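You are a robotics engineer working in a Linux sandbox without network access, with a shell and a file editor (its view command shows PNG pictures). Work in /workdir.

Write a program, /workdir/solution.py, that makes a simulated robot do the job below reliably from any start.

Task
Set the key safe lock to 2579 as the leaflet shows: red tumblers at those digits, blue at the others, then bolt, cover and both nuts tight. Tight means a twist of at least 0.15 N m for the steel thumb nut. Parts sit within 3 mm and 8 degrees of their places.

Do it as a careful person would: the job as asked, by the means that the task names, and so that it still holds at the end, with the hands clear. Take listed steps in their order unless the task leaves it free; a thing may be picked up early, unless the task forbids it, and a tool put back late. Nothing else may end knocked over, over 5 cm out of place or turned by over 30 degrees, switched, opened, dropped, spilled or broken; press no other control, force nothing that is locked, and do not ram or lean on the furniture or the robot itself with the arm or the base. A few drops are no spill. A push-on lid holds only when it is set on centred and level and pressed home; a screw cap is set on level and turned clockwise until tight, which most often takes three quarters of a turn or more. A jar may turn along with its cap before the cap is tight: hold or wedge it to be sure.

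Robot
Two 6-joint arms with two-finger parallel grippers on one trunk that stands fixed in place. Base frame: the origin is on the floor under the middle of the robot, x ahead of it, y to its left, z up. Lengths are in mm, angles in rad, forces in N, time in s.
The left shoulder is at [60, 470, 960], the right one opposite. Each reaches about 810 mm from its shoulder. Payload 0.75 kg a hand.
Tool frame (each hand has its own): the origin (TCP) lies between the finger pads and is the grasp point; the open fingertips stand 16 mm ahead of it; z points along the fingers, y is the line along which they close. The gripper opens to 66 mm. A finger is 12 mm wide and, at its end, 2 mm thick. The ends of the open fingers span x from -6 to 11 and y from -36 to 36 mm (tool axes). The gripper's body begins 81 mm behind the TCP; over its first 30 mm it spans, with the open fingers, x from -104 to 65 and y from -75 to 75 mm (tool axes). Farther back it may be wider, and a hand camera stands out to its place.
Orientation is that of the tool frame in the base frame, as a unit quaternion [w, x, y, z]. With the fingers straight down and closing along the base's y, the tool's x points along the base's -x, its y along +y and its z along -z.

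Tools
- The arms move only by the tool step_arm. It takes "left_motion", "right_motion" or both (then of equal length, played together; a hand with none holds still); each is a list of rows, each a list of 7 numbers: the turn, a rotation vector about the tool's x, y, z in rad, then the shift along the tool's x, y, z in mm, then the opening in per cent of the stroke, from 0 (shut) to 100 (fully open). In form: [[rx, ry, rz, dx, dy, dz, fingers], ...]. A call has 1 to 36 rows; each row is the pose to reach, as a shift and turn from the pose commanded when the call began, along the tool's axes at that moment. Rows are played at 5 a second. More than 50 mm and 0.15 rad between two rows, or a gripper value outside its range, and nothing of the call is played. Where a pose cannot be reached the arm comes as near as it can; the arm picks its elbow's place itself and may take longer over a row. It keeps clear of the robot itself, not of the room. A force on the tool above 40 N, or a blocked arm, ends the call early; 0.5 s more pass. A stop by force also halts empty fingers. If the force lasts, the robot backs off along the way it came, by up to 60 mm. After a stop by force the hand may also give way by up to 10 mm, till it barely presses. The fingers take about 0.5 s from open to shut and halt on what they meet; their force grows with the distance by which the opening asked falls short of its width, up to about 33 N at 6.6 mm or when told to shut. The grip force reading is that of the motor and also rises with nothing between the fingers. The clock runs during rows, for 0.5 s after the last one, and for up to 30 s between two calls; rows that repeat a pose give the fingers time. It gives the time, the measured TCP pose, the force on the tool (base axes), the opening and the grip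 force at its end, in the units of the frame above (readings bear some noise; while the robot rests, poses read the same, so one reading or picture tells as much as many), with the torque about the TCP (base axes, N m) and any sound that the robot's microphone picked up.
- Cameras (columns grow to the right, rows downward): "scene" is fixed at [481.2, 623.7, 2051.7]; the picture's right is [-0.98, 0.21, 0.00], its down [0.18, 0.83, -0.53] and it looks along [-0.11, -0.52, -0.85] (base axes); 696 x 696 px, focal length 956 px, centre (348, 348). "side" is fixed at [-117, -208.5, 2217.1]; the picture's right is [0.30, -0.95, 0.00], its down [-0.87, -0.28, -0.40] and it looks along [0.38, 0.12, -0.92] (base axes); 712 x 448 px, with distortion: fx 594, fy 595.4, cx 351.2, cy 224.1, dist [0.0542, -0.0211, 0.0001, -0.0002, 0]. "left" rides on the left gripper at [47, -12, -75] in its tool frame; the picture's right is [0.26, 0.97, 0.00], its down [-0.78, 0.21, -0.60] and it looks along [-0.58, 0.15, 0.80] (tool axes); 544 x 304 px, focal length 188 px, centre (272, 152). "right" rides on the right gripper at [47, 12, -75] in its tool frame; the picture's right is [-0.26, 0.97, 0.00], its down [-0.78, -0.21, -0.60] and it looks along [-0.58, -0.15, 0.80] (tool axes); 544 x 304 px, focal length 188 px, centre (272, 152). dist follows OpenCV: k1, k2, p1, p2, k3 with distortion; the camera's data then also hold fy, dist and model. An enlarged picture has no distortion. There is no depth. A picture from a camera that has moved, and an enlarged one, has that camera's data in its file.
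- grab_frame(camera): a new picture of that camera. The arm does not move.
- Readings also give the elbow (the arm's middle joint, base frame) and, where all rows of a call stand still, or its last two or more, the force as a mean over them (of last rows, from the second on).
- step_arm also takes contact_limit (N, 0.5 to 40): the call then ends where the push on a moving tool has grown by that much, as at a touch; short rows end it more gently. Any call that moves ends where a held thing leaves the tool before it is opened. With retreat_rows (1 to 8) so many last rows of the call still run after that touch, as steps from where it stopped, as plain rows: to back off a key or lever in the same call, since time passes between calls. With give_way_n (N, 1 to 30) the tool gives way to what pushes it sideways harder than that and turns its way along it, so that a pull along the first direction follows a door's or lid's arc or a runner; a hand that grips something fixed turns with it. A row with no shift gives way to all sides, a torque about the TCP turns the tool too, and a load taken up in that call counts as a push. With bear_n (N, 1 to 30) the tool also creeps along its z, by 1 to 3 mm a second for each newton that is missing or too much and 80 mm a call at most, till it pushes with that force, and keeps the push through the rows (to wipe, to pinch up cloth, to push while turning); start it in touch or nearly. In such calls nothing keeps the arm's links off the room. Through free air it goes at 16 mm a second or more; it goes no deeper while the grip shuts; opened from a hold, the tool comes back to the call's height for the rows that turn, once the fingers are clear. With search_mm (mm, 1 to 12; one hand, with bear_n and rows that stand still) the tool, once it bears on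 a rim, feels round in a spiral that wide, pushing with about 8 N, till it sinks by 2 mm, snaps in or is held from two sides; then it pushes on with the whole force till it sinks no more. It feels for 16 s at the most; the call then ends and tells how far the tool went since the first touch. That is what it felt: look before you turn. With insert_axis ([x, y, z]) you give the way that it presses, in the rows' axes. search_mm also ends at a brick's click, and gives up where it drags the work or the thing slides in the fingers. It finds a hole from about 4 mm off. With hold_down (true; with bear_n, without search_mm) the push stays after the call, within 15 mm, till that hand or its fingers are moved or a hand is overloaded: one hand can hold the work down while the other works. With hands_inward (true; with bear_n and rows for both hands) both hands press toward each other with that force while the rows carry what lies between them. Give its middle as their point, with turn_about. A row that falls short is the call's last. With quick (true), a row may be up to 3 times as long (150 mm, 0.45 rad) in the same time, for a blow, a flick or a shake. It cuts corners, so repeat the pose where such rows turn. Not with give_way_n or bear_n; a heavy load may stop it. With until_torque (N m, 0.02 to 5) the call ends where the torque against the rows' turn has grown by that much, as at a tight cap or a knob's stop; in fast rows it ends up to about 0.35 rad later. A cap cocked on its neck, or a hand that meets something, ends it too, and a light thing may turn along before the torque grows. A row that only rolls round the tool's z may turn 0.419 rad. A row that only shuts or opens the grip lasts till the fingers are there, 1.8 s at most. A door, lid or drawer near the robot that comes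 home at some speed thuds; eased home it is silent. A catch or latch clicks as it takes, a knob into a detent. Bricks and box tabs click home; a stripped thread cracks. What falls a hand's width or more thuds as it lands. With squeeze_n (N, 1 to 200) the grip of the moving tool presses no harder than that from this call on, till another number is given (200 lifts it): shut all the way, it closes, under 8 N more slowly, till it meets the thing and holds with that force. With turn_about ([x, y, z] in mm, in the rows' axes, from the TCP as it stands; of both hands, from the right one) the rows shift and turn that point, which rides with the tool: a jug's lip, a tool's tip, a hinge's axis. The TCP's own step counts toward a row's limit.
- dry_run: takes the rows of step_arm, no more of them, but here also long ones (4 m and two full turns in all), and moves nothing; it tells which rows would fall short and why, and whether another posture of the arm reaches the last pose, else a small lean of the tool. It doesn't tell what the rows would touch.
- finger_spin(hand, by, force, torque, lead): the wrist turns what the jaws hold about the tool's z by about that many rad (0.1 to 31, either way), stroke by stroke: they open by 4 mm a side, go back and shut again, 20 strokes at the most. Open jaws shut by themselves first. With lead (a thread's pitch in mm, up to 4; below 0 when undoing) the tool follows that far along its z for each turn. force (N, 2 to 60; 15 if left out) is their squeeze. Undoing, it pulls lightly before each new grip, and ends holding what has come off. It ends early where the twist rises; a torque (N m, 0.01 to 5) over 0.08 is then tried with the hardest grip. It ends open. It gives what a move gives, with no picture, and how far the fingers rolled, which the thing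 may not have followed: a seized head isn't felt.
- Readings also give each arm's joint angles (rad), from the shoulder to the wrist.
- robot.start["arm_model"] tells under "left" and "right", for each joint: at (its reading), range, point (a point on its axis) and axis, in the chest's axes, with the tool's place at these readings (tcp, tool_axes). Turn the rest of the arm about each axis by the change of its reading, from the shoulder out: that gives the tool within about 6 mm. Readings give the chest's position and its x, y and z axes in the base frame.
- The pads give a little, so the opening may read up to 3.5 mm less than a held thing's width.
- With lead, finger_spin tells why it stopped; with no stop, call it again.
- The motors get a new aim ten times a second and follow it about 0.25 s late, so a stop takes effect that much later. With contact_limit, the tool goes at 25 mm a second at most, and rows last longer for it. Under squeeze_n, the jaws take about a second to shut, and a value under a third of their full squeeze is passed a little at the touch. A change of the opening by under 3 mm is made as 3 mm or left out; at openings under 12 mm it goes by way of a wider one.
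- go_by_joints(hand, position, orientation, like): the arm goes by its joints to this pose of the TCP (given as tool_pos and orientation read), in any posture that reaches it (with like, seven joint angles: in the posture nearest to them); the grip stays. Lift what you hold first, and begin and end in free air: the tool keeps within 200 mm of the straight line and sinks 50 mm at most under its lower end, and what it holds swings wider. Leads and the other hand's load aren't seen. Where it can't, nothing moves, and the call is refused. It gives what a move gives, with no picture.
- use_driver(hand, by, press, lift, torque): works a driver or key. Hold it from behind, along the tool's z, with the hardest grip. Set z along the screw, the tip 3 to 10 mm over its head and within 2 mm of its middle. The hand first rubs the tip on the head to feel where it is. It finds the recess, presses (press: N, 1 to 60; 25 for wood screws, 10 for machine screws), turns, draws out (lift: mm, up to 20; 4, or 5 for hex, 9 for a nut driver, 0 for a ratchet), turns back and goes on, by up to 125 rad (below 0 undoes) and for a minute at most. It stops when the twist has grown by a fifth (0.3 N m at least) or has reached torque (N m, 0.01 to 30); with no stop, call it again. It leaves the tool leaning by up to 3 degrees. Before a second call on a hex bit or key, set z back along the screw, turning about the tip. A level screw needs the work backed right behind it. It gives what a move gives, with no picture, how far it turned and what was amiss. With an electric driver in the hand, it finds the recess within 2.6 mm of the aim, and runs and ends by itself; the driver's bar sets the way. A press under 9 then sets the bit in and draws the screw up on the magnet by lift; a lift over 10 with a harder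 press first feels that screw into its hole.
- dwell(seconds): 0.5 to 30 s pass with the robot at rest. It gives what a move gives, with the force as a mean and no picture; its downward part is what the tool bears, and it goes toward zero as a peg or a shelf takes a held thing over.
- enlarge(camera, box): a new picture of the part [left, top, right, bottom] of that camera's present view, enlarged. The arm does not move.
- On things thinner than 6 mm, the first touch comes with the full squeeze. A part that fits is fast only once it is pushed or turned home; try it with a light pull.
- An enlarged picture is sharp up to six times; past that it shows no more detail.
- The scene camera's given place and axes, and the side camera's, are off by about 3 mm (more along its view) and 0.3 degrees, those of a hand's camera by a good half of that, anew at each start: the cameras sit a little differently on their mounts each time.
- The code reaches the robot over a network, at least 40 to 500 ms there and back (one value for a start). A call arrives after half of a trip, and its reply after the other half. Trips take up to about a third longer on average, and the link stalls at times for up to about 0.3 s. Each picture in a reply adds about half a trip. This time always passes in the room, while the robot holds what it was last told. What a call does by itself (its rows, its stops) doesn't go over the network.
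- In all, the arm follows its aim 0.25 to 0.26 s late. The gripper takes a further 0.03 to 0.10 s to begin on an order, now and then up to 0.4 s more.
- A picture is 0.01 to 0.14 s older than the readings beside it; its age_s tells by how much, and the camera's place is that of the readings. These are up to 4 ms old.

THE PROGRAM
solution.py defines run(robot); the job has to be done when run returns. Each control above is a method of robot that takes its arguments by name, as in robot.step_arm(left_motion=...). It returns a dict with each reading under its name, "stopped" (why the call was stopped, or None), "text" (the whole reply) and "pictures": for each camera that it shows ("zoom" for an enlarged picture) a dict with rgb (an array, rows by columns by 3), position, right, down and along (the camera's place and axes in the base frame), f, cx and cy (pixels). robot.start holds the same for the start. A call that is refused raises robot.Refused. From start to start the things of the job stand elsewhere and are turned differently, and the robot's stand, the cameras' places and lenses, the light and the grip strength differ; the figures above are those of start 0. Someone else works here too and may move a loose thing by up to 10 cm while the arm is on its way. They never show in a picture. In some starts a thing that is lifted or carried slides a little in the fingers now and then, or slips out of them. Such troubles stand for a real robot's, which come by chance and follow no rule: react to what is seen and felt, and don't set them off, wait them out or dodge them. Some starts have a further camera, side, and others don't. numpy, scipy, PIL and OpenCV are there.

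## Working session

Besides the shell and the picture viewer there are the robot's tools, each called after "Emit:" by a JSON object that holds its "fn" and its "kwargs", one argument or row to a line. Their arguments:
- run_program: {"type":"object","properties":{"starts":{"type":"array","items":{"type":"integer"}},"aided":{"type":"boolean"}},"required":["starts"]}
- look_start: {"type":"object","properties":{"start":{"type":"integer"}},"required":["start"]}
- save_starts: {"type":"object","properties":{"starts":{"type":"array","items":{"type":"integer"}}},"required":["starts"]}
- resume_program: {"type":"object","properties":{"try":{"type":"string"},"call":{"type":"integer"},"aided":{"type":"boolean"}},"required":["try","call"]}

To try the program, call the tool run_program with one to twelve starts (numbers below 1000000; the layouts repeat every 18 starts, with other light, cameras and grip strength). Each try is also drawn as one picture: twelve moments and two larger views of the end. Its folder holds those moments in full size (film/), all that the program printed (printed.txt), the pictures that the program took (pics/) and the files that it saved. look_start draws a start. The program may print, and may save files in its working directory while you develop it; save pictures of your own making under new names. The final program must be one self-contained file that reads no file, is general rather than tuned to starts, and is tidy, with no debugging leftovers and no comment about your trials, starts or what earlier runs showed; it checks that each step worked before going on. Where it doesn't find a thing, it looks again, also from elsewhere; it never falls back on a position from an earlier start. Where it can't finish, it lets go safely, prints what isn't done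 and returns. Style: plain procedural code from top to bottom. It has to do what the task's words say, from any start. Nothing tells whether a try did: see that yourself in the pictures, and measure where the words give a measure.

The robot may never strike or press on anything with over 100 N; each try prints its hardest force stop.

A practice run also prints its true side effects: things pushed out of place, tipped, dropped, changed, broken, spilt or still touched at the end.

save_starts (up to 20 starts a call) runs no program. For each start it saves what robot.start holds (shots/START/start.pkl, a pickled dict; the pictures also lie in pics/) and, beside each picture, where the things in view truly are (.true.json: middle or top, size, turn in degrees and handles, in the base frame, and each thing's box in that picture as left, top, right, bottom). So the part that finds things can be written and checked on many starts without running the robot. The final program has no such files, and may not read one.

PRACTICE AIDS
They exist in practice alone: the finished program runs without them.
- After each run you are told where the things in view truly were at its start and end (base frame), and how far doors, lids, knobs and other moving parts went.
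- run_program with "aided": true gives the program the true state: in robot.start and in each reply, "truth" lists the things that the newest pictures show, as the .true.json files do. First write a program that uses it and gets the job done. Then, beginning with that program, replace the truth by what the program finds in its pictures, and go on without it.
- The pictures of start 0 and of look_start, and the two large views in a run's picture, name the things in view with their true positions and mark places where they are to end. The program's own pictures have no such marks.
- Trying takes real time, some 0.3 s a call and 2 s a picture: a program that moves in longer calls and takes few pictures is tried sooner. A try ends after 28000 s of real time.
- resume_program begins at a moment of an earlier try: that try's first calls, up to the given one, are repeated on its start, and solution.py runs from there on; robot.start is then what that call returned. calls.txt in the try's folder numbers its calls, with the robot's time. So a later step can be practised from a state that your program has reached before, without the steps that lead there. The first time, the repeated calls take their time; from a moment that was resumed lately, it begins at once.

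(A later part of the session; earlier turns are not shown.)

```bash
cd /workdir && cat src/10_geometry.py src/20_motion.py
```

```text
"""Set the key safe lock to 2579: red tumblers, blue tumblers, bolt, cover, two nuts.

Lengths are in mm and angles in rad. A pose is a 4 x 4 matrix. A body is a pose and half sizes.
"""
from functools import lru_cache
from itertools import product
from types import SimpleNamespace

import cv2
import numpy as np
from scipy.optimize import least_squares
from scipy.sparse import csr_matrix
from scipy.sparse.csgraph import dijkstra
from scipy.spatial.transform import Rotation

X, Y, Z = np.eye(3)
CORNERS = np.array(list(product((-1.0, 1.0), repeat=3)))

BENCH = 905.0                                   # height of the bench top
DOOR_TOP = BENCH + 28
STROKE = 66.0                                   # widest opening of the fingers
TIP = np.array([4.1, 0.0, 15.5])                # middle of the fingers' ends, tool frame
SIDE = {"left": -1, "right": 1}
JOINT_LOW = np.array([-2.0, -1.75, 0.42, -1.9, 0.25, -3.0])
JOINT_HIGH = np.array([2.0, 1.18, 2.7, 1.9, 2.15, 3.0])
UPPER_ARM, BEND, FOREARM, HAND = np.hypot(300, 60), np.arctan2(60, 300), 300.0, 200.0

cell = SimpleNamespace()                        # the robot and all that is known of the bench


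# ---------------------------------------------------------------- poses

def turn(vector):
    return cv2.Rodrigues(np.array(vector, float))[0]


def turn_vector(rotation):
    return Rotation.from_matrix(rotation).as_rotvec()


def pose(position=(0, 0, 0), rotation=np.eye(3)):
    result = np.eye(4)
    result[:3, :3], result[:3, 3] = rotation, position
    return result


def inverse(frame):
    return pose(-frame[:3, :3].T @ frame[:3, 3], frame[:3, :3].T)


def mapped(frame, points):
    return np.asarray(points, float) @ frame[:3, :3].T + frame[:3, 3]


def shifted(frame, shift):
    return pose(shift) @ frame


def nudged(frame, change):
    """The pose after a shift and a turn along its own axes."""
    return frame @ pose(change[:3], turn(change[3:]))


def change_between(first, second):
    relative = inverse(first) @ second
    return np.r_[relative[:3, 3], turn_vector(relative[:3, :3])]


def unit(vectors):
    return vectors / (np.linalg.norm(vectors, axis=-1, keepdims=True) + 1e-12)


def distance_to_body(body, points):
    """Distance of points from a box, negative inside."""
    frame, half = body
    beyond = np.abs((points - frame[:3, 3]) @ frame[:3, :3]) - half
    return np.linalg.norm(np.maximum(beyond, 0), axis=-1) + np.minimum(beyond.max(-1), 0)


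# ---------------------------------------------------------------- the arms' geometry

def shoulder(hand):
    return np.array([60.0, -470.0 * SIDE[hand], 960.0])


def tool_as_read(hand, joints):
    side = SIDE[hand]
    waist = turn(Z * side * joints[0])
    forearm = waist @ turn(Y * (joints[1] + joints[2]))
    tool = forearm @ turn(Z * side * joints[3]) @ turn(Y * joints[4]) @ turn(Z * side * joints[5])
    elbow = shoulder(hand) + waist @ turn(Y * joints[1]) @ [60.0, 0.0, 300.0]
    return pose(elbow + FOREARM * forearm[:, 2] + HAND * tool[:, 2], tool)


def joints_as_read(hand, tool):
    """Joint angles for a tool pose; beyond reach, the elbow's angle is below its range."""
    wrist = tool[:3, 3] - HAND * tool[:3, 2] - shoulder(hand)
    cosine = min(1.0, (wrist @ wrist - UPPER_ARM ** 2 - FOREARM ** 2) / (2 * UPPER_ARM * FOREARM))
    elbow, waist = np.arccos(cosine), np.arctan2(wrist[1], wrist[0])
    lean = (np.arctan2(np.hypot(*wrist[:2]), wrist[2])
            - np.arctan2(FOREARM * np.sin(elbow), UPPER_ARM + FOREARM * cosine))
    rest = (turn(Z * waist) @ turn(Y * (lean + elbow))).T @ tool[:3, :3]
    side = SIDE[hand]
    return np.array([side * waist, lean - BEND, elbow + BEND, side * np.arctan2(rest[1, 2], rest[0, 2]),
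                     np.arccos(np.clip(rest[2, 2], -1, 1)), side * np.arctan2(rest[2, 1], -rest[2, 0])])


def joint_errors(joints, errors):
    """True minus read angles: an offset for each joint, and sag that grows with gravity's lever."""
    upper, fore = np.sin(joints[1] + BEND), np.sin(joints[1] + joints[2])
    tilt = np.sin(joints[1] + joints[2] + joints[4])
    levers = [0, upper + 0.7 * fore, fore + 0.2 * tilt, np.sin(joints[3]), tilt, 0]
    return errors[:6] + errors[6:12] * levers


def true_tool(hand, joints, errors=None):
    errors = cell.arms[hand].errors if errors is None else errors
    return shifted(tool_as_read(hand, joints + joint_errors(joints, errors)), errors[12:15])


def joints_for(hand, tool):
    """The readings at which the tool truly has this pose."""
    errors = cell.arms[hand].errors
    angles = joints_as_read(hand, shifted(tool, -errors[12:15]))
    return angles - joint_errors(angles - joint_errors(angles, errors), errors)


def slack(joints):
    """How far the joints are from the nearest end of their ranges."""
    return min((joints - JOINT_LOW).min(), (JOINT_HIGH - joints).min())


def nominal_mount(hand):
    side = SIDE[hand]
    right, along = unit(np.array([-0.256 * side, 0.9667, 0])), unit(np.array([-0.577, -0.153 * side, 0.8023]))
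    down = unit(np.cross(along, right))
    return pose([47.2, 12.24 * side, -75.0], np.column_stack([np.cross(down, along), down, along]))


def camera_mount(hand, errors=None):
    errors = cell.arms[hand].errors if errors is None else errors
    return shifted(nudged(nominal_mount(hand), np.r_[0, 0, 0, errors[18:21]]), errors[15:18])


def finger_section(height):
    """Ranges of x and of y (from the pad outward) that a finger takes up so far above its end."""
    front = 9.05 + 0.21 * height + 0.35 * np.clip(height - 52, 0, 16)
    return (max(-0.85 - 0.35 * height, -28), front), (0.1 * height, min(1.65 + 0.4 * height, 24))


@lru_cache(maxsize=64)
def hand_points(opening):
    """Points on the hand in the tool frame, and the room that each of them needs."""
    points = []
    for height in (0, 3, 6, 10, 14, 18, 23, 28, 34, 42, 52, 66, 80):
        (back, front), pad = finger_section(height)
        for x, y, sign in product(np.linspace(back, front, 4), pad, (-1, 1)):
            points.append([x, sign * (opening / 2 + y), TIP[2] - height, 0.06 * height])
    points += [[x, y, z, 8] for x, z in ((-18, -80), (18, -80), (-33, -100), (33, -100))
               for y in (-75, -38, 0, 38, 75)]
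    points += [[x, y, z, 8] for x, z in ((56, -73), (65, -86)) for y in (-22, 0, 22)]
    points += [[x, y, z, 8] for x, z in ((-100, -92), (-113, -115), (-72, -137), (-62, -110)) for y in (-24, 24)]
    points += [[x, y, z, 15] for x, y, z in product((-35, 35), (-35, 35), (-150, -200))]
    points = np.array(points)
    return points[:, :3], points[:, 3]


def clearance(tool, points, room, bodies, cap=25.0):
    """The least gap between points that ride on the tool and the bodies, beyond the room they need."""
    where = mapped(tool, points)
    low, high = where.min(0) - cap - 15, where.max(0) + cap + 15
    gap = cap
    for frame, half in bodies:
        extent = np.abs(frame[:3, :3]) @ half
        if np.all(frame[:3, 3] + extent > low) and np.all(frame[:3, 3] - extent < high):
            gap = min(gap, (distance_to_body((frame, half), where) - room).min())
    return gap


# ---------------------------------------------------------------- moving

DITHER = np.array([9, 0, 16, 14, 16, 14]) * 1e-3
FADING = (1, -1, 0.8, -0.65, 0.5, -0.35, 0.2, -0.1, 0)
SHOULDER = np.eye(6)[1]


def note_readings(reply):
    for hand, arm in cell.arms.items():
        w, x, y, z = reply[hand + "_orientation"]
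        tool = pose(reply[hand + "_tool_pos"], Rotation.from_quat([x, y, z, w]).as_matrix())
        arm.joints = joints_as_read(hand, tool)
        arm.opening = reply[hand + "_opening"]


def tool_now(hand):
    return true_tool(hand, cell.arms[hand].joints)


def lever(hand, joints):
    """Millimetres by which the tool sinks for a radian at the shoulder."""
    return max(200.0, np.linalg.norm((tool_as_read(hand, joints)[:3, 3] - shoulder(hand))[:2]))


def raised(hand, joints, height):
    return joints - SHOULDER * height / lever(hand, joints)


def play(hand, path, **options):
    """Aim the joints at each row of the path in turn. Returns whether all rows were played."""
    arm = cell.arms[hand]
    for first in range(0, len(path), 20):
        part = path[first:first + 20]
        start = tool_as_read(hand, arm.aim)
        changes = [change_between(start, tool_as_read(hand, joints)) for joints in part]
        rows = [[float(v) for v in (*change[3:], *change[:3], 100 * arm.grip / STROKE)] for change in changes]
        reply = cell.robot.step_arm(**{hand + "_motion": rows}, **options)
        note_readings(reply)
        if reply["stopped"] or any("out of reach" in key for key in reply):
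            arm.aim = arm.joints + arm.bias
            return False
        arm.aim = part[-1].copy()
    return True


def in_steps(hand, waypoints, step=30.0, angle=0.12):
    """Rows through the waypoints, straight in the joints, none longer than step and angle."""
    path = []
    for first, second in zip(waypoints, waypoints[1:]):
        probes = [tool_as_read(hand, first + (second - first) * share) for share in np.linspace(0, 1, 7)]
        changes = np.array([change_between(a, b) for a, b in zip(probes, probes[1:])])
        count = 6.3 * max(np.linalg.norm(changes[:, :3], axis=1).max() / step,
                          np.linalg.norm(changes[:, 3:], axis=1).max() / angle)
        path += [first + (second - first) * share for share in np.linspace(0, 1, int(count) + 2)[1:]]
    return path


def glide(hand, joints, step=30.0, **options):
    return play(hand, in_steps(hand, [cell.arms[hand].aim, joints], step), **options)


def set_fingers(hand, opening, **options):
    arm = cell.arms[hand]
    arm.grip = opening
    return play(hand, [arm.aim] * 2, **options)


def height_of(hand, point):
    """The present height of a point that rides on the tool."""
    return mapped(tool_now(hand), point)[2]


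def landing_error(hand, joints, tool, point):
    """How a point of the tool would miss its goal if the shoulder alone took it there: x, y and three turns."""
    wanted = mapped(tool, point)
    for _ in range(2):
        joints = raised(hand, joints, wanted[2] - mapped(true_tool(hand, joints), point)[2])
    landed = true_tool(hand, joints)
    return np.r_[(mapped(landed, point) - wanted)[:2], turn_vector(landed[:3, :3] @ tool[:3, :3].T)]


def on_target(hand, tool, point, tolerance):
    error = landing_error(hand, cell.arms[hand].joints, tool, point)
    return np.linalg.norm(error[:2]) < tolerance and np.linalg.norm(error[2:]) < 0.012 + 0.02 * tolerance


def settle(hand, tool, point, lift, tolerance):
    """Come to rest lift above a tool pose, such that sinking by the shoulder will hit it.

    Friction stops the joints short of their aims. A fading shake frees them, and what is still
    missing is added to the aims. The last millimetre is left to the wrist, which is finer.
    """
    arm, weights = cell.arms[hand], np.array([10, 10, 100, 100, 100])
    for attempt in range(12):
        error = landing_error(hand, arm.joints, tool, point)
        too_high = height_of(hand, point) - mapped(tool, point)[2] - lift
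        if arm.shaken and on_target(hand, tool, point, tolerance) and abs(too_high) < 5:
            return True
        slopes = np.column_stack([landing_error(hand, arm.joints + 1e-3 * step, tool, point) - error
                                  for step in np.eye(6)[3:]]) * 1e3
        wrist = np.linalg.lstsq(slopes * weights[:, None], -error * weights, rcond=None)[0]
        fine = arm.shaken and abs(too_high) < 5 and np.linalg.norm((error + slopes @ wrist)[2:]) < 0.01
        goal = np.r_[arm.joints[:3], arm.joints[3:] + wrist] if fine else raised(hand, joints_for(hand, tool), lift)
        moving = np.arange(6) >= 3 * fine
        aim = np.where(moving, goal + arm.bias, arm.aim)
        if not play(hand, in_steps(hand, [arm.aim, aim], 10) + [aim + DITHER * moving * size for size in FADING]):
            return False
        arm.bias += 0.6 * moving * np.clip(goal - arm.joints, -0.03, 0.03)
        arm.shaken = True
        trace("settle", attempt, fine, landing_error(hand, arm.joints, tool, point) * [1, 1, 1e3, 1e3, 1e3], round(height_of(hand, point) - mapped(tool, point)[2] - lift, 1), arm.bias * 1e3)
    return False


def lower(hand, point, height, press):
    """Sink by the shoulder alone until a point of the tool is at this height, or the aim lies press
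    deeper than the tool has come. Returns how much of the way is left."""
    arm = cell.arms[hand]
    for _ in range(25):
        left, lag = height_of(hand, point) - height, (arm.aim - arm.joints)[1] * lever(hand, arm.joints)
        trace("lower", round(left, 1), round(lag, 1), mapped(tool_now(hand), point)[:2], cell.robot.last.get(hand + "_wrist_force"))
        if left < 0.8 or lag > press or not glide(hand, raised(hand, arm.aim, -np.clip(0.6 * left, 1.5, 8)), 3):
            break
    return height_of(hand, point) - height
```

```bash
cd /workdir && cat src/30_vision.py
```

```text
# ---------------------------------------------------------------- the things' shapes
# An edge point is a row: place, tangent, the normals of its two faces, rounding, length it stands for.

def straight_edge(start, end, first, second, spacing, rounding=0.0):
    start, end = np.array(start, float), np.array(end, float)
    length = np.linalg.norm(end - start)
    count = max(2, round(length / spacing))
    inset = rounding * (np.array(first) + second)
    return np.array([[*(start + (end - start) * share - inset), *unit(end - start), *first, *second,
                      rounding, length / count] for share in (np.arange(count) + 1) / (count + 1)])


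def box_edges(half, spacing, rounding=0.0, centre=(0, 0, 0)):
    edges = []
    for axis, one, other in product(range(3), (-1, 1), (-1, 1)):
        along, first, second = np.roll(np.eye(3), -axis, axis=0) * [[1], [one], [other]]
        middle = np.array(centre) + (first + second) * half
        edges.append(straight_edge(middle - along * half, middle + along * half, first, second, spacing, rounding))
    return np.vstack(edges)


def hole_edges(centre, half_x, half_y, spacing):
    half, centre = np.array([half_x, half_y, 0]), centre - 0.2 * Z
    return np.vstack([straight_edge(centre + (out - along) * half, centre + (out + along) * half, Z, -out, spacing)
                      for out, along in ((X, Y), (-X, Y), (Y, X), (-Y, X))])


def ring_edges(centre, radius, count, face=Z, wall=1):
    outs = [np.array([np.cos(angle), np.sin(angle), 0]) for angle in np.arange(count) * 2 * np.pi / count]
    return np.array([[*(centre + radius * out), *np.cross(Z, out), *face, *(wall * out), 0,
                      2 * np.pi * radius / count] for out in outs])


def box(centre, half):
    return pose(centre), np.array(half, float)


# The door's frame lies in the middle of its top face, with the digit 1 toward +x and +y.
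SLOTS = {digit: np.array([17.0 if index < 5 else -17.0, 55.0 - 22 * (index % 5), 0])
         for index, digit in enumerate("1234567890")}
POCKET = np.array([0, -79.0, 0])
STUDS = [np.array([0, 75.0, 0]), np.array([0, -53.0, 0])]
STUD_HEIGHT = 31.0
BLOCK_HOLES = [np.array([x, y, 7.5]) for x in (-24.0, 24.0) for y in np.arange(-2, 3) * 34.0]
COVER_HOLES = [np.array([0, y, 8.0]) for y in (64.0, -64.0)]
TUMBLER, BOLT, NUT = np.array([6, 4, 14.0]), np.array([15, 7, 14.0]), np.array([11, 11, 7.5])
COVER, RIB, TRAY = np.array([29, 77, 8.0]), np.array([6, 25, 7.0]), np.array([60, 80, 22.0])
LEAFLET_LEAN = turn(Y * np.radians(30))         # its frame lies in the middle of its lower edge
LEAFLET_FACE = np.array([[0, 210, 0], [0, -210, 0], [0, -210, 306], [0, 210, 306.0]])

EDGES = {
    "door": np.vstack([box_edges([41, 93, 9], 4, 0.3, [0, 0, -9]), hole_edges(POCKET, 15.4, 7.4, 2.5)]
                      + [hole_edges(slot, 6.4, 4.4, 2.5) for slot in SLOTS.values()]),
    "block": np.vstack([box_edges([43, 85, 7.5], 6)] + [hole_edges(hole, 6.8, 4.8, 4) for hole in BLOCK_HOLES]),
    "leaflet": np.vstack([straight_edge(LEAFLET_LEAN @ start, LEAFLET_LEAN @ end, -LEAFLET_LEAN[:, 0],
                                        -LEAFLET_LEAN[:, 0], 10)
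                          for start, end in zip(LEAFLET_FACE, np.roll(LEAFLET_FACE, 1, axis=0))]),
    "tray": box_edges(TRAY, 8),
    "red": box_edges(TUMBLER, 1.2, 1.0),
    "blue": box_edges(TUMBLER, 1.2, 1.0),
    "bolt": box_edges(BOLT, 1.6, 1.0),
    "cover": np.vstack([box_edges(COVER, 3, 0.5), box_edges(RIB, 4, 1.0, [0, 0, 15])]
                       + [ring_edges(hole, 3.7, 16, wall=-1) for hole in COVER_HOLES]),
    "nut": np.vstack([ring_edges(7.5 * Z, 10.7, 48), ring_edges(-7.5 * Z, 10.7, 48, -Z),
                      ring_edges(7.5 * Z, 3.7, 20, wall=-1)]),
}
EDGES["door"] = EDGES["door"][EDGES["door"][:, 2] > -1]
BOXES = {
    "door": [box([0, 0, -9], [41, 93, 9]), box([0, 0, -23], [44, 96, 5])]
            + [box(stud + Z * STUD_HEIGHT / 2, [3, 3, STUD_HEIGHT / 2]) for stud in STUDS],
    "block": [box([0, 0, 0], [43, 85, 7.5])],
    "leaflet": [(pose(rotation=LEAFLET_LEAN) @ pose([40, 0, 153]), np.array([40, 210, 153.0])),
                box([120, 0, 90], [65, 210, 90])],
    "neighbour": [(pose([90, -600, -28], LEAFLET_LEAN) @ pose([60, 0, 153]), np.array([60, 240, 153.0]))],
    "tray": [box([0, 0, 0], TRAY)],
    "red": [box([0, 0, 0], TUMBLER)],
    "blue": [box([0, 0, 0], TUMBLER)],
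    "bolt": [box([0, 0, 0], BOLT)],
    "cover": [box([0, 0, 0], COVER), box([0, 0, 15], RIB)],
    "nut": [box([0, 0, 0], [10, 10, 7.5])],
}
INSIDE = np.array(list(product((-0.6, 0.6), (-0.5, 0.5), (-0.85, -0.3, 0.3, 0.85))))
SPOTS = {                                       # a thing's colour and where it shows
    "red": ("red", INSIDE * TUMBLER), "blue": ("blue", INSIDE * TUMBLER), "bolt": ("brass", INSIDE * BOLT),
    "cover": ("dark", np.roll(INSIDE, -1, axis=1) * COVER), "tray": ("grey", np.roll(INSIDE, -1, axis=1) * TRAY),
    "nut": ("grey", ring_edges(7.5 * Z, 7, 8)[:, :3]), "block": ("dark", np.array(BLOCK_HOLES)),
}


def bodies_of(things):
    return [(thing.frame @ frame, half) for thing in things for frame, half in BOXES[thing.kind]]


# ---------------------------------------------------------------- pictures

def camera_frame(camera, picture):
    if camera in SIDE:
        return tool_now(camera) @ camera_mount(camera)
    axes = np.column_stack([picture["right"], picture["down"], picture["along"]])
    return pose(picture["position"], Rotation.from_matrix(axes).as_matrix())


def take(camera, points=None, margin=0):
    """A new picture, enlarged to the points and a margin of pixels round them."""
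    if points is None:
        reply = cell.robot.grab_frame(camera=camera)
    else:
        whole = plain_view(camera)
        pixels = project(whole, points)[0]
        low = np.clip(pixels.min(0) - margin, 0, np.subtract(whole.size, 40))
        high = np.clip(pixels.max(0) + margin, low + 40, whole.size)
        reply = cell.robot.enlarge(camera=camera, box=[float(value) for value in (*low, *high)])
    return as_view(camera, reply["pictures"][camera if points is None else "zoom"])


def plain_view(camera, picture=None):
    """The geometry of a picture; by default, that of the camera's whole picture from where it is now."""
    picture = picture or cell.cameras[camera]
    return SimpleNamespace(camera=camera, frame=camera_frame(camera, picture), focal=picture["f"],
                           centre=np.array([picture["cx"], picture["cy"]]), size=picture["rgb"].shape[1::-1])


def as_view(camera, picture):
    view = plain_view(camera, picture)
    view.rgb = cv2.GaussianBlur(picture["rgb"].astype(np.float32), (0, 0), 0.7)
    view.colours, view.directions = colour_maps(view.rgb, cell.wood[camera]), direction_field(view.rgb)
    view.depth = view.fingers = np.full(view.rgb.shape[:2], 1e4, np.float32)
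    if camera in SIDE:
        view.joints, view.opening = cell.arms[camera].joints.copy(), cell.arms[camera].opening
        mask_fingers(view)
    return view


def project(view, points):
    """Pixel and depth of points."""
    local = (points - view.frame[:3, 3].astype(points.dtype)) @ view.frame[:3, :3].astype(points.dtype)
    depth = np.maximum(local[..., 2], 1)
    return local[..., :2] * (view.focal / depth[..., None]) + view.centre.astype(points.dtype), depth


def sample(image, pixels, blend=cv2.INTER_LINEAR):
    """The image at an array of pixels, with zero outside it."""
    return cv2.remap(image, (pixels - 0.5).astype(np.float32), None, blend)


def mask_fingers(view):
    tool = view.frame @ inverse(camera_mount(view.camera))
    for sign, heights in product((-1, 1), ((0, 52), (52, 68), (68, 80))):
        corners = [[x, sign * (view.opening / 2 + y), TIP[2] - height]
                   for height in heights for x, y in product(*finger_section(height))]
        pixels = project(view, mapped(tool, corners))[0]
        cv2.fillConvexPoly(view.fingers, cv2.convexHull(pixels.astype(np.int32)), 0)


def hide_behind(view, bodies, margin=1.0):
    """Note for each pixel how far the camera sees before a finger or one of the bodies is in the way."""
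    width, height = view.size
    pixels = np.mgrid[2:height:4, 2:width:4][::-1].transpose(1, 2, 0)
    rays = np.dstack([(pixels - view.centre) / view.focal, np.ones(pixels.shape[:2])]) @ view.frame[:3, :3].T
    depth = np.full(pixels.shape[:2], 1e4, np.float32)
    for frame, half in bodies:
        origin, way = mapped(inverse(frame), view.frame[:3, 3]), rays @ frame[:3, :3] + 1e-9
        middle, spread = -origin / way, np.abs((half + margin) / way)
        enter, leave = (middle - spread).max(-1), (middle + spread).min(-1)
        depth = np.where((enter < leave) & (enter > 0), np.minimum(depth, enter), depth).astype(np.float32)
    reach = 1 + 2 * int(1.5 + margin * view.focal / 100 * (view.camera in SIDE))
    view.depth = np.minimum(cv2.resize(depth, view.size, interpolation=cv2.INTER_NEAREST),
                            cv2.erode(view.fingers, np.ones((reach, reach), np.uint8)))


def in_sight(view, pixels, depth):
    return sample(view.depth, pixels, cv2.INTER_NEAREST) > depth - 1


def colour_maps(rgb, wood):
    """From 0 to 1, how well each pixel fits each colour, judged against that of the bench."""
    red, green, blue = (np.log(rgb + 8) - np.log(np.float32(wood) + 8)).transpose(2, 0, 1)
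    redder, yellower = red - green, green - blue
    margins = {"red": redder - 0.35 - 0.25 * yellower.clip(-0.6, 0),
               "blue": np.minimum(0.9 * redder.clip(-0.3, 0) - yellower - 0.5, 0.2 - redder),
               "brass": np.minimum(yellower + 0.9 * green - 0.3, 0.4 - redder), "dark": -0.55 - green,
               "grey": np.minimum(np.minimum(-0.2 - 2 * redder, 0.8 + yellower), green + 0.7)}
    return {colour: np.clip(0.5 + 4 * margin, 0, 1) for colour, margin in margins.items()}


def direction_field(rgb):
    """The direction of the picture's edges, as cosine and sine of twice their normal's angle."""
    logs = np.log(rgb + 15)
    across, down = cv2.Sobel(logs, cv2.CV_32F, 1, 0) / 8, cv2.Sobel(logs, cv2.CV_32F, 0, 1) / 8
    field = np.dstack([(across ** 2 - down ** 2).sum(2), (2 * across * down).sum(2)])
    return field / ((across ** 2 + down ** 2).sum(2) + 0.03 ** 2)[..., None]


# ---------------------------------------------------------------- matching shapes to pictures

def facing(view, edges, frame):
    """The edge points on the camera's side of the shape, moved out to their rounded outline."""
    sight = unit(mapped(inverse(frame), view.frame[:3, 3]) - edges[:, :3])
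    faces = np.column_stack([(edges[:, 6:9] * sight).sum(1), (edges[:, 9:12] * sight).sum(1)])
    outward, across = unit(edges[:, 6:9] + edges[:, 9:12]), unit(np.cross(edges[:, 3:6], sight))
    across *= np.sign((across * outward).sum(1, keepdims=True))
    outline = faces.min(1) < 0.1
    seen = faces.max(1) > 0.1
    points = edges[:, :3] + edges[:, 12:13] * np.where(outline[:, None], across, outward)
    return points[seen], edges[seen, 3:6], edges[seen, 13], outline[seen]


def colour_share(views, colour, points):
    """For each row of points, the share of its sightings that have this colour."""
    total, seen = np.zeros(len(points)), np.zeros(len(points))
    for view, part in product(views, np.array_split(np.arange(len(points)), len(points) // 30000 + 1)):
        pixels, depth = project(view, points[part])
        visible = in_sight(view, pixels, depth)
        total[part] += (sample(view.colours[colour], pixels) * visible).mean(1)
        seen[part] += visible.mean(1)
    return total / (seen + 0.1)


def filled(views, kind, frames):
    """How far things in these poses would show their colour where they should."""
    if kind not in SPOTS:
        return np.ones(len(frames))
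    colour, spots = SPOTS[kind]
    return colour_share(views, colour, spots @ frames[:, :3, :3].transpose(0, 2, 1) + frames[:, None, :3, 3])


def agreement(views, kind, frames, blur, count=60):
    """For each of the poses, how well the thing's edges and colour agree with the views."""
    frames = np.asarray(frames, np.float32)
    edges = EDGES[kind][np.unique(np.linspace(0, len(EDGES[kind]) - 1, count).astype(int))].astype(np.float32)
    total, seen = np.zeros(len(frames)), np.zeros(len(frames))
    for view in views:
        pixels, depth = project(view, frames[:, :3, 3])
        inside = np.flatnonzero(np.all((pixels > -150) & (pixels < np.add(view.size, 150)), axis=1))
        if not len(inside):
            continue
        width = max(0.7, blur * view.focal / np.median(depth[inside]))
        field = cv2.GaussianBlur(view.directions, (0, 0), width) * np.float32(max(1, width / 1.3))
        for part in np.array_split(inside, len(inside) // 2000 + 1):
            turns, places = frames[part, :3, :3].transpose(0, 2, 1), frames[part, None, :3, 3]
            sight = (view.frame[:3, 3].astype(np.float32) - places) @ frames[part, :3, :3]
            front = np.maximum(sight @ edges[:, 6:9].T, sight @ edges[:, 9:12].T)[:, 0] > 0
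            points = edges[:, :3] @ turns + places
            pixels, depth = project(view, points)
            along, down = np.moveaxis(project(view, points + edges[:, 3:6] @ turns)[0] - pixels, 2, 0)
            found = sample(field, pixels)
            match = found[..., 0] * (down ** 2 - along ** 2) - found[..., 1] * 2 * along * down
            visible = front & in_sight(view, pixels, depth)
            total[part] += (np.minimum(match / (along ** 2 + down ** 2 + 1e-6), 1) * visible).sum(1)
            seen[part] += visible.sum(1)
    return total / (seen + 0.25 * len(edges)) + 0.6 * (np.sqrt(filled(views, kind, frames)) - 1)


def edge_targets(view, edges, frame, reach):
    """Where the picture's nearest clear edge lies across each edge point, within reach (mm)."""
    points, tangents, lengths, outline = facing(view, edges, frame)
    pixels, depth = project(view, mapped(frame, points))
    seen = in_sight(view, pixels[None], depth[None])[0] if len(points) else []
    if not np.any(seen):
        return None
    points, tangents, lengths, outline, pixels, depth = (v[seen] for v in (points, tangents, lengths, outline,
                                                                         pixels, depth))
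    along = unit(project(view, mapped(frame, points + 0.1 * tangents))[0] - pixels)
    normals = along[:, ::-1] * [-1, 1]
    scale = view.focal / np.median(depth)
    span = max(1.5, reach * scale)
    steps = np.arange(-span - 1.5, span + 1.6, 0.5)
    lines = pixels[:, None] + normals[:, None] * steps[:, None]
    profile = sum(sample(view.rgb, lines + shift * along[:, None]) for shift in (-1.5, 0, 1.5)) / 3
    slope = np.linalg.norm(profile[:, 2:] - profile[:, :-2], axis=2)
    before, here, after = slope[:, :-2], slope[:, 1:-1], slope[:, 2:]
    level = cv2.blur(np.linalg.norm(profile, axis=2), (9, 1))[:, 2:-2] + 30
    free = in_sight(view, lines, depth[:, None])[:, 2:-2]
    strength = here / level * ((here >= before) & (here > after) & free)
    best = np.arange(len(points)), (np.sqrt(strength) * np.exp(-(steps[2:-2] / span) ** 2)).argmax(1)
    offset = steps[2:-2][best[1]] + 0.25 * ((after - before) / (2 * here - before - after + 1e-6))[best].clip(-1, 1)
    return SimpleNamespace(view=view, points=points, normals=normals, pixels=pixels + normals * offset[:, None],
                           lengths=lengths, scale=scale, outline=outline,
                           trust=np.clip((strength[best] - 0.008) / 0.04, 0, 1))


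def misfit(targets, frame):
    """Distance in mm of each edge point from its target."""
    pixels = project(targets.view, mapped(frame, targets.points))[0]
    return ((pixels - targets.pixels) * targets.normals).sum(1) / targets.scale


def varied(frame, about, changes):
    """The poses that result from shifts and turns, given in the axes of another pose, about its origin."""
    changes = np.atleast_2d(changes)
    moves = np.tile(np.eye(4), (len(changes), 1, 1))
    moves[:, :3, :3], moves[:, :3, 3] = Rotation.from_rotvec(changes[:, 3:]).as_matrix(), changes[:, :3]
    return about @ moves @ (inverse(about) @ frame)


def fit(views, edges, expected, about, doubt, change=np.zeros(6), reaches=(2.0, 1.2, 0.8, 0.5)):
    """Vary a pose within its doubt until its edges lie on the edges in the views."""
    result = SimpleNamespace(frame=varied(expected, about, change)[0], share=0.0, length=0.0, change=change)
    nudges = np.array([0.01] * 3 + [1e-4] * 3)
    for reach in reaches:
        found = [targets for targets in (edge_targets(view, edges, result.frame, reach) for view in views) if targets]
        if not found:
            break
        trust, lengths = (np.concatenate([getattr(targets, name) for targets in found])
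                          for name in ("trust", "lengths"))
        noise = np.concatenate([np.hypot(np.where(targets.outline, 0.08, 0.16), 0.4 / targets.scale)
                                for targets in found]) + 0.3 * (len(views) > 1)
        for _ in range(3):
            errors, *others = (np.concatenate([misfit(targets, frame) for targets in found])
                               for frame in varied(expected, about, change + np.diag(nudges, -1)[:, :6]))
            slopes = (others - errors).T / nudges
            weights = trust * lengths / 6 / noise ** 2 / (1 + (errors / np.maximum(noise, reach / 4)) ** 2)
            information = slopes.T @ (slopes * weights[:, None])
            change = change - np.linalg.solve(information + np.diag(doubt ** -2),
                                              slopes.T @ (weights * errors) + change / doubt ** 2)
        matched = (lengths * (trust > 0.2) * (np.abs(errors) < 2.2 * noise)).sum()
        result = SimpleNamespace(frame=varied(expected, about, change)[0], share=matched / lengths.sum(),
                                 length=matched, change=change, information=information, found=found)
    return result


def locate(views, kind, expected, about, doubt, blur=1.5, tries=3):
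    """The best fit of a thing whose pose is expected within doubt (three shifts, three turns)."""
    doubt, draw = np.array(doubt, float), np.random.default_rng(0).standard_normal
    changes = draw((4000, 6)) * doubt
    for shrink, softness in ((0.2, blur), (0.07, blur * 0.7), (0, blur * 0.5)):
        scores = (agreement(views, kind, varied(expected, about, changes), softness, 100)
                  - 0.003 * ((changes / doubt) ** 2).sum(1))
        best = changes[np.argsort(-scores)]
        leaders = best[spaced(varied(expected, about, best[:400]), kind, 1.5 * blur, 25)]
        changes = np.vstack([leaders, np.repeat(leaders, 60, 0) + draw((60 * len(leaders), 6)) * doubt * shrink])
    fits = [fit(views, EDGES[kind], expected, about, doubt, change) for change in leaders[:tries]]
    return max(fits, key=lambda result: result.share - 0.004 * ((result.change / doubt) ** 2).sum())


def spaced(frames, kind, distance, count):
    """Indices of those poses that differ from all earlier chosen ones by the distance at some corner."""
    corners = (CORNERS * BOXES[kind][0][1]) @ frames[:, :3, :3].transpose(0, 2, 1) + frames[:, None, :3, 3]
    chosen, left = [], np.arange(len(frames))
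    while len(left) and len(chosen) < count:
        chosen.append(left[0])
        left = left[np.linalg.norm(corners[left] - corners[left[0]], axis=2).max(1) > distance]
    return chosen
```

Emit:
{"fn": "resume_program", "kwargs": {
  "try": "014_start11",
  "call": 364,
  "aided": true
}}

```text
start 11: the program ran to its end; ended at 785 s after 57 calls; force stops 0; side effects: ks cover is still touched; picture: runs/015_start11/film.png
truly, at the start (base frame, mm): blue tumbler middle [358.0, -75.0, 919.0], turned -107.0 degrees; red tumbler middle [387.0, 98.0, 925.0], turned -90.0 degrees; blue tumbler middle [292.0, -251.0, 919.0], turned 118.0 degrees; blue tumbler middle [286.0, 63.0, 919.0], turned -154.0 degrees; red tumbler middle [285.0, -32.0, 919.0], turned 84.0 degrees; blue tumbler middle [387.0, 64.0, 925.0], turned -90.0 degrees; red tumbler middle [297.0, -57.0, 919.0], turned -91.0 degrees; blue tumbler middle [295.0, -163.0, 919.0], turned -155.0 degrees; red tumbler middle [287.0, 14.0, 919.0], turned -151.0 degrees; blue tumbler middle [387.0, 30.0, 925.0], turned -90.0 degrees; brass latch bolt middle [350.0, -364.0, 919.0], turned -80.0 degrees; black lock cover middle [407.0, -450.0, 920.0], turned 177.0 degrees; steel thumb nut middle [279.0, -325.0, 912.0], turned -145.0 degrees; steel thumb nut middle [285.0, -378.0, 912.0], turned -126.0 degrees; tumbler block middle [363.0, 30.0, 912.0], turned -90.0 degrees; key safe door middle [373.0, -196.0, 934.0], turned -90.0 degrees
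truly, at the end (base frame, mm): red tumbler middle [356.0, -207.0, 933.0], turned 90.0 degrees; blue tumbler middle [292.0, -251.0, 919.0], turned 118.0 degrees; blue tumbler middle [286.0, 63.0, 919.0], turned -154.0 degrees; red tumbler middle [390.0, -229.0, 933.0], turned 90.0 degrees; blue tumbler middle [387.0, 62.0, 925.0], turned -90.0 degrees; blue tumbler middle [295.0, -163.0, 919.0], turned -155.0 degrees; red tumbler middle [356.0, -163.0, 933.0], turned 90.0 degrees; blue tumbler middle [387.0, 28.0, 925.0], turned -90.0 degrees; brass latch bolt middle [373.0, -275.0, 933.0], turned -90.0 degrees; black lock cover middle [373.0, -184.0, 985.0], turned -90.0 degrees; steel thumb nut middle [279.0, -325.0, 912.0], turned -145.0 degrees; steel thumb nut middle [285.0, -378.0, 912.0], turned -126.0 degrees; key safe door middle [373.0, -196.0, 934.0], turned -90.0 degrees; key safe leaflet middle [552.0, -156.0, 1038.0], turned -88.0 degrees; tumbler block middle [363.0, 29.0, 912.0], turned -90.0 degrees; guide book drawer middle [402.0, -350.0, 787.0], slid to 0.0 (shut 0.0, open 275.0)
truly, parts that move: guide book drawer slides from 0 (shut) to 275 (open) mm: 0 at the start, 0 to 0 on the way, 0 at the end
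calls 421 time 783.9
```

```bash
cd /workdir && cat src/35_calibrate.py src/37_find.py src/40_travel.py src/45_survey.py
```

```text
# ---------------------------------------------------------------- learning where the hands truly are

ERROR_DOUBT = np.r_[[0.04] * 6, [0.015] * 6, 10, 10, 3, [2.0] * 3, [0.004] * 3]
FINGER_ENDS = np.array([[TIP[0], sign * STROKE / 2, TIP[2]] for sign in (-1, 1)])


def finger_edges(opening):
    def corner(sign, height, front, outer):
        xs, ys = finger_section(height)
        return [xs[front], sign * (opening / 2 + ys[outer]), TIP[2] - height]

    lines = (((0, 0, 0), (0, 1, 0)), ((0, 0, 0), (24, 0, 0)), ((0, 1, 1), (30, 1, 1)))
    return np.vstack([straight_edge(corner(sign, *start), corner(sign, *end), X, -X, 1.0)
                      for sign in (-1, 1) for start, end in lines])


def note_fingers(view):
    """Measure where the fingers stand before their camera. Returns whether they were made out."""
    view.depth = np.full_like(view.depth, 1e4)
    tool, doubt = view.frame @ inverse(camera_mount(view.camera)), np.r_[[2.0] * 3, [0.003] * 3]
    found = max((fit([view], finger_edges(view.opening), tool, view.frame, doubt, np.r_[across, down, 0, 0, 0, 0],
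                     (3, 2, 1, 0.7)) for across, down in product((-2, 0, 2), repeat=2)), key=lambda f: f.length)
    if found.share > 0.7:
        cell.arms[view.camera].finger_ends = mapped(inverse(view.frame) @ found.frame, FINGER_ENDS)
    return found.share > 0.7


def note_sighting(view, target, frame):
    """Keep where a thing of known pose appears from this posture, and how surely, to calibrate the arm by."""
    found = fit([view], EDGES[target.kind], frame, frame, np.r_[[5.0] * 3, [0.05] * 3], reaches=(1.2, 0.8, 0.6))
    if found.length > 150:
        spread = np.linalg.inv(found.information + np.diag([0.04] * 3 + [400] * 3)) + np.diag([0.1] * 3 + [4e-6] * 3)
        cell.arms[view.camera].sightings.append((view.joints, target.frame, inverse(view.frame) @ found.frame,
                                                 np.linalg.cholesky(np.linalg.inv(spread)).T))


def calibrate(hand):
    """Fit the arm's errors so that all its sightings, and that of its fingers, agree."""
    arm = cell.arms[hand]

    def disagreement(scaled):
        errors = scaled * ERROR_DOUBT
        mount = camera_mount(hand, errors)
        parts = [weights @ change_between(seen, inverse(true_tool(hand, joints, errors) @ mount) @ frame)
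                 for joints, frame, seen, weights in arm.sightings]
        if arm.finger_ends is not None:
            parts.append(((mapped(inverse(mount), FINGER_ENDS) - arm.finger_ends) / [0.2, 0.2, 0.4]).ravel())
        return np.concatenate([scaled, *parts])

    arm.errors = ERROR_DOUBT * least_squares(disagreement, arm.errors / ERROR_DOUBT, loss="soft_l1", f_scale=2.0,
                                             max_nfev=8).x


# ---------------------------------------------------------------- finding things

ON_WIDE_FACE, ON_NARROW_FACE = turn(X * np.pi / 2), turn(Y * np.pi / 2)
RESTS = {"red": (np.eye(3), ON_WIDE_FACE, ON_NARROW_FACE), "blue": (np.eye(3), ON_WIDE_FACE, ON_NARROW_FACE),
         "bolt": (np.eye(3), ON_WIDE_FACE, ON_NARROW_FACE)}


def yaw_of(frame):
    return np.arctan2(frame[1, 0], frame[0, 0])


def grid(xs, ys, height):
    return np.stack(np.meshgrid(xs, ys, [height]), -1).reshape(-1, 3).astype(float)


def poses_at(places, yaws, rest=np.eye(3)):
    frames = np.float32([pose(rotation=turn(Z * yaw) @ rest) for yaw in yaws])[None].repeat(len(places), 0)
    frames[:, :, :3, 3] = np.asarray(places)[:, None]
    return frames.reshape(-1, 4, 4)


def best_matches(views, kind, frames, blur, count, height_doubt=0.7):
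    """Refine the most promising of the poses; the results come best first."""
    if not len(frames):
        return []
    order = np.argsort(-agreement(views, kind, frames, blur))[:20000]
    doubt, reaches = np.array([4, 4, height_doubt, 0.002, 0.002, 0.2]), blur * np.array([1.5, 1.0, 0.7, 0.5])
    matches = [fit(views, EDGES[kind], frame, pose(frame[:3, 3]), doubt, reaches=reaches)
               for frame in frames[order[spaced(frames[order], kind, 4 * blur, count)]]]
    scores = agreement(views, kind, [match.frame for match in matches], blur / 2, 300)
    for match, score in zip(matches, scores):
        match.score = score - 0.04 * (abs(match.frame[2, 2]) < 0.5)
    return sorted(matches, key=lambda match: -match.score)


def resting_poses(views, kind, places, step):
    """The poses in which a thing may lie or stand on these places, as far as its colour shows there."""
    half, (colour, spots), frames = BOXES[kind][0][1], SPOTS[kind], []
    yaws = np.arange(0, np.pi, min(0.26, 1.3 * step / half[:2].max())) if kind != "nut" else [0]
    for rest in RESTS.get(kind, [np.eye(3)]):
        middle = Z * (np.abs(rest[2]) @ half)
        centres, probes = places + middle, spots if kind == "nut" else np.array([0 * middle, 0.8 * middle])
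        if kind != "block":
            centres = centres[colour_share(views, colour, centres[:, None] + probes) > 0.33]
        frames.append(poses_at(centres, yaws, rest))
    frames = np.concatenate(frames)
    return frames[filled(views, kind, frames) > 0.25] if len(frames) else frames


# ---------------------------------------------------------------- keeping clear

BENCH_BODY = box([600, 0, BENCH - 53], [500, 1500, 50])
LOW_THINGS = box([600, 0, BENCH], [500, 1500, 32])      # stands for whatever may lie about unseen
FINGERS_DOWN = np.diag([-1.0, 1.0, -1.0])


def obstacles(*but):
    return [BENCH_BODY] + bodies_of(thing for thing in cell.things if not any(thing is other for other in but))


def surface_points(kind):
    shares = np.array([p for p in product((-1, -0.5, 0, 0.5, 1), repeat=3) if abs(p[0]) + abs(p[1]) + abs(p[2]) >= 2])
    return np.vstack([mapped(frame, shares * half) for frame, half in BOXES[kind]])


def riding_points(hand):
    """The points of the hand and of what it holds, with the room that they need."""
    arm = cell.arms[hand]
    points, room = hand_points(round(max(arm.opening, arm.grip)))
    if arm.held:
        load = mapped(arm.hold, surface_points(arm.held.kind))
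        points, room = np.vstack([points, load]), np.r_[room, np.zeros(len(load))]
    return points, room


def travel(hand, goal):
    """Rise, cross over all things and come down to the goal. Returns whether the hand got there."""
    arm = cell.arms[hand]
    other = "left" if hand == "right" else "right"
    if not cell.arms[other].parked and goal is not arm.parking:
        park(other)
    points, room = riding_points(hand)
    bodies = obstacles(arm.held) + [LOW_THINGS]

    def gap(joints):
        return clearance(true_tool(hand, joints), points, room, bodies)

    lifts = [next((lift for lift in range(0, 200, 8) if gap(raised(hand, joints, lift)) >= 20), 0)
             for joints in (arm.aim, goal)]
    for extra in (0, 15, 35, 60, 100, 150, 220):
        start, end = raised(hand, arm.aim, lifts[0] + extra), raised(hand, goal, lifts[1] + extra)
        if all(gap(joints) >= 16 for joints in in_steps(hand, [start, end], 12, 0.06)):
            arm.parked = arm.shaken = False
            return play(hand, in_steps(hand, [arm.aim, start, start, end, end], 40) + in_steps(hand, [end, goal], 15)
                        + [goal])
    return False


def park(hand):
    cell.arms[hand].parked = travel(hand, cell.arms[hand].parking)


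# ---------------------------------------------------------------- looking from several sides

def viewpoints(hand, target, distance):
    """Postures in free air from which the hand's camera looks down on the target from this distance."""
    points, room = riding_points(hand)
    bodies = obstacles(cell.arms[hand].held) + [LOW_THINGS]
    leans = [np.zeros(3)] + [turn(Z * way) @ X * lean for way in np.arange(8) * np.pi / 4 for lean in (0.35, 0.75)]
    found = []
    for yaw, lean, aside in product(np.arange(10) * np.pi / 5, leans, (0.22, 0.55)):
        rotation = turn(lean) @ turn(Z * yaw) @ FINGERS_DOWN
        sight = unit(np.array([-aside, -0.08 * SIDE[hand], 1]))
        tool = pose(target - rotation @ (nominal_mount(hand)[:3, 3] + distance * sight), rotation)
        joints = joints_for(hand, tool)
        if (rotation @ sight)[2] < -0.7 and slack(joints) > 0.03 and clearance(tool, points, room, bodies, 35) > 30:
            found.append(joints)
    return found


def tour(hand, places, distance, count):
    """Yield views of the places from postures that differ well and together show the most of them."""
    arm = cell.arms[hand]
    if arm.grip < STROKE and not arm.held:
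        set_fingers(hand, STROKE)
    probe, options = plain_view(hand), []
    probe.opening, probe.fingers = arm.opening, np.full(probe.size[::-1], 1e4, np.float32)
    mask_fingers(probe)
    probe.depth = cv2.erode(probe.fingers, np.ones((9, 9), np.uint8))
    for joints in viewpoints(hand, places.mean(0), distance):
        probe.frame = true_tool(hand, joints) @ camera_mount(hand)
        options.append((joints, in_sight(probe, *project(probe, places[None]))[0], probe.frame[:3, 3]))
    times_seen, used = np.zeros(len(places)), []

    def worth(option):
        joints, visible, eye = option
        novelty = min([np.linalg.norm(eye - other[2]) / distance + np.abs(joints - other[0]).sum() / 8
                       for other in used], default=1)
        return (visible * 0.5 ** times_seen).sum() * novelty / (8 + np.abs(joints - arm.aim).max())

    while options and len(used) < count:
        best = options.pop(int(np.argmax([worth(option) for option in options])))
        if best[1].any() and travel(hand, best[0]):
            used.append(best)
            times_seen += best[1]
            yield take(hand, places[best[1]], 12)


# ---------------------------------------------------------------- the survey

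COUNTS = {"block": 1, "tray": 1, "cover": 1, "red": 4, "blue": 6, "bolt": 1, "nut": 2}
SEARCH_STEP = {"block": 6, "tray": 8, "cover": 5, "red": 2, "blue": 2, "bolt": 3, "nut": 2}
LEAST_SCORE = {"block": 0.33, "tray": 0.25, "cover": 0.35, "red": 0.15, "blue": 0.15, "bolt": 0.2, "nut": 0.3}
WORK_AREA = (-130, 200), (-390, 490)                    # round the door, in its frame


def thing(kind, frame):
    return SimpleNamespace(kind=kind, frame=frame, seated=False, failures=0, notch=0.0)


def things_of(*kinds):
    return [thing for thing in cell.things if thing.kind in kinds]


def door_in_scene():
    """The door and the leaflet behind it, if the scene camera shows them."""
    view = take("scene")
    places = grid(np.arange(250, 650, 3), np.arange(-450, 300, 3), DOOR_TOP)
    rough = best_matches([view], "door", poses_at(places, (-0.06, 0, 0.06)), 2.0, 8, height_doubt=0.01)[0]
    close = take("scene", mapped(rough.frame, CORNERS * [70, 130, 0]))
    shifts = mapped(rough.frame, grid(np.arange(-10, 11), np.arange(-50, 51), 0))
    door = best_matches([close], "door", poses_at(shifts, [yaw_of(rough.frame)]), 1.0, 5, height_doubt=0.01)[0]
    if door.score < 0.4 or door.share < 0.65:
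        return []
    frame = pose([*door.frame[:2, 3], DOOR_TOP], turn(Z * yaw_of(door.frame)))
    places = mapped(frame, grid(np.arange(50, 200, 5), np.arange(-150, 250, 5), BENCH - DOOR_TOP))
    leaflet = best_matches([view], "leaflet", poses_at(places, np.arange(-0.12, 0.13, 0.04)), 4, 6, 0.01)[0]
    return [thing("door", frame), thing("leaflet", leaflet.frame)] if leaflet.score > 0.4 else []


def find_door():
    """Find the door, whose place anchors everything else; move the arms aside if they hide it."""
    for x, y in ((250, 470), (170, 150), (340, 750)):
        for hand in SIDE:
            travel(hand, joints_as_read(hand, pose([x, -y * SIDE[hand], 1100], FINGERS_DOWN)))
        cell.things = door_in_scene()
        if cell.things:
            cell.door = cell.things[0]
            cell.things.append(thing("neighbour", cell.door.frame))
            return True
    return False


def learn_arm(hand, target):
    """Calibrate an arm on its own fingers and on a thing of known pose, seen from several sides."""
    arm = cell.arms[hand]
    note_fingers(take(hand, mapped(tool_now(hand), FINGER_ENDS), 40))
    calibrate(hand)
    places = mapped(target.frame, grid(np.linspace(-55, 55, 7), np.linspace(-105, 105, 13), 0))
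    bench, wood = bench_places((-110, 70), (-300, 400), 10), []
    for view in tour(hand, places, 200, 6):
        hide_behind(view, [])
        doubt = np.array([8, 8, 8, 0.07, 0.07, 0.07]) / (1 + min(2, len(arm.sightings)))
        found = locate([view], target.kind, target.frame, view.frame, doubt, 2.5, 6)
        if found.share > 0.7:
            note_sighting(view, target, found.frame)
            calibrate(hand)
        hide_behind(view, bodies_of(cell.things), 10)
        pixels, depth = project(view, bench[None])
        wood += list(sample(view.rgb, pixels)[in_sight(view, pixels, depth)])
    if wood:
        cell.wood[hand] = np.median(wood, axis=0)
    arm.ready = len(arm.sightings) >= 3


def bench_places(xs, ys, step):
    """Places on the bench round the door, but for those under the leaflet."""
    places = mapped(cell.door.frame, grid(np.arange(*xs, step), np.arange(*ys, step), BENCH - DOOR_TOP))
    for leaflet in things_of("leaflet"):
        local = mapped(inverse(leaflet.frame), places)
        places = places[(local[:, 0] < 0) | (np.abs(local[:, 1]) > 210)]
    return places


def overlapping(kind, frame, things):
    core = mapped(frame, np.vstack([CORNERS, INSIDE]) * BOXES[kind][0][1] * 0.7)
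    return any(distance_to_body(body, core).min() < 0 for body in bodies_of(things))


def on_top(places):
    """The places, raised onto the door, the block or the cover where one of them lies there."""
    places = places.copy()
    for flat in things_of("door", "block", "cover"):
        frame, half = bodies_of([flat])[0]
        under = np.all(np.abs(mapped(inverse(frame), places)[:, :2]) < half[:2], axis=1)
        places[under, 2] = np.maximum(places[under, 2], frame[2, 3] + half[2])
    return places


def sockets(kind):
    """The poses in which a part may stand in a hole."""
    if kind not in ("red", "blue"):
        return [cell.door.frame @ pose(POCKET)] if kind == "bolt" else []
    return ([block.frame @ pose(hole + 5 * Z) for block in things_of("block") for hole in BLOCK_HOLES]
            + [cell.door.frame @ pose(slot) for slot in SLOTS.values()])


def forget(part):
    cell.things = [thing for thing in cell.things if thing is not part]


def drop_vanished(views):
    """Forget the loose things at whose places the views show none of their colour."""
    for loose in [thing for thing in things_of(*COUNTS) if not thing.seated]:
        for view in views:
            hide_behind(view, obstacles(loose))
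        showing = [view for view in views if in_sight(view, *project(view, loose.frame[None, None, :3, 3]))]
        if showing and filled(showing, loose.kind, loose.frame[None]) < 0.25:
            forget(loose)


def add_things(views, xs, ys):
    """Add to the known things those missing ones that the views show in this part of the bench."""
    for kind, count in COUNTS.items():
        missing, step = count - len(things_of(kind)), SEARCH_STEP[kind]
        if not missing:
            continue
        for view in views:
            hide_behind(view, bodies_of(cell.things))
        places = bench_places(xs, ys, step)
        frames = resting_poses(views, kind, on_top(places) if step < 4 else places, step)
        for match in best_matches(views, kind, np.array([*frames, *sockets(kind)]), max(2, 0.7 * step),
                                  2 + 4 * missing):
            in_hole = any(np.linalg.norm((match.frame - socket)[:3, 3]) < 4 for socket in sockets(kind))
            others = things_of("red", "blue", "bolt") if in_hole else cell.things
            if (match.score > LEAST_SCORE[kind] and len(things_of(kind)) < count
                    and not overlapping(kind, match.frame, others)):
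                cell.things.append(thing(kind, match.frame))
                trace("found", kind, match.score, match.frame[:3, 3] - cell.door.frame[:3, 3], match.frame[2, :3])


def nearer_hand(place):
    return min((hand for hand in SIDE if cell.arms[hand].ready), key=lambda hand: np.linalg.norm(place - shoulder(hand)))


def survey(xs, ys, count=3, distance=260):
    """Look over a part of the bench, strip by strip, and bring the known things up to date."""
    views, borders = [], np.linspace(*ys, int(np.ceil((ys[1] - ys[0]) / 225)) + 1)
    for strip in zip(borders, borders[1:]):
        places = bench_places(xs, strip, 15) + 15 * Z
        if len(places):
            views += tour(nearer_hand(places.mean(0)), places, distance, count)
    drop_vanished(views)
    add_things(views, xs, ys)


def search_for(part):
    """Forget a part that is not where it should be, and look for it round there."""
    x, y, _ = mapped(inverse(cell.door.frame), part.frame[:3, 3])
    forget(part)
    survey((max(x - 110, WORK_AREA[0][0] - 20), x + 110), (y - 110, y + 110), 4, 220)
```

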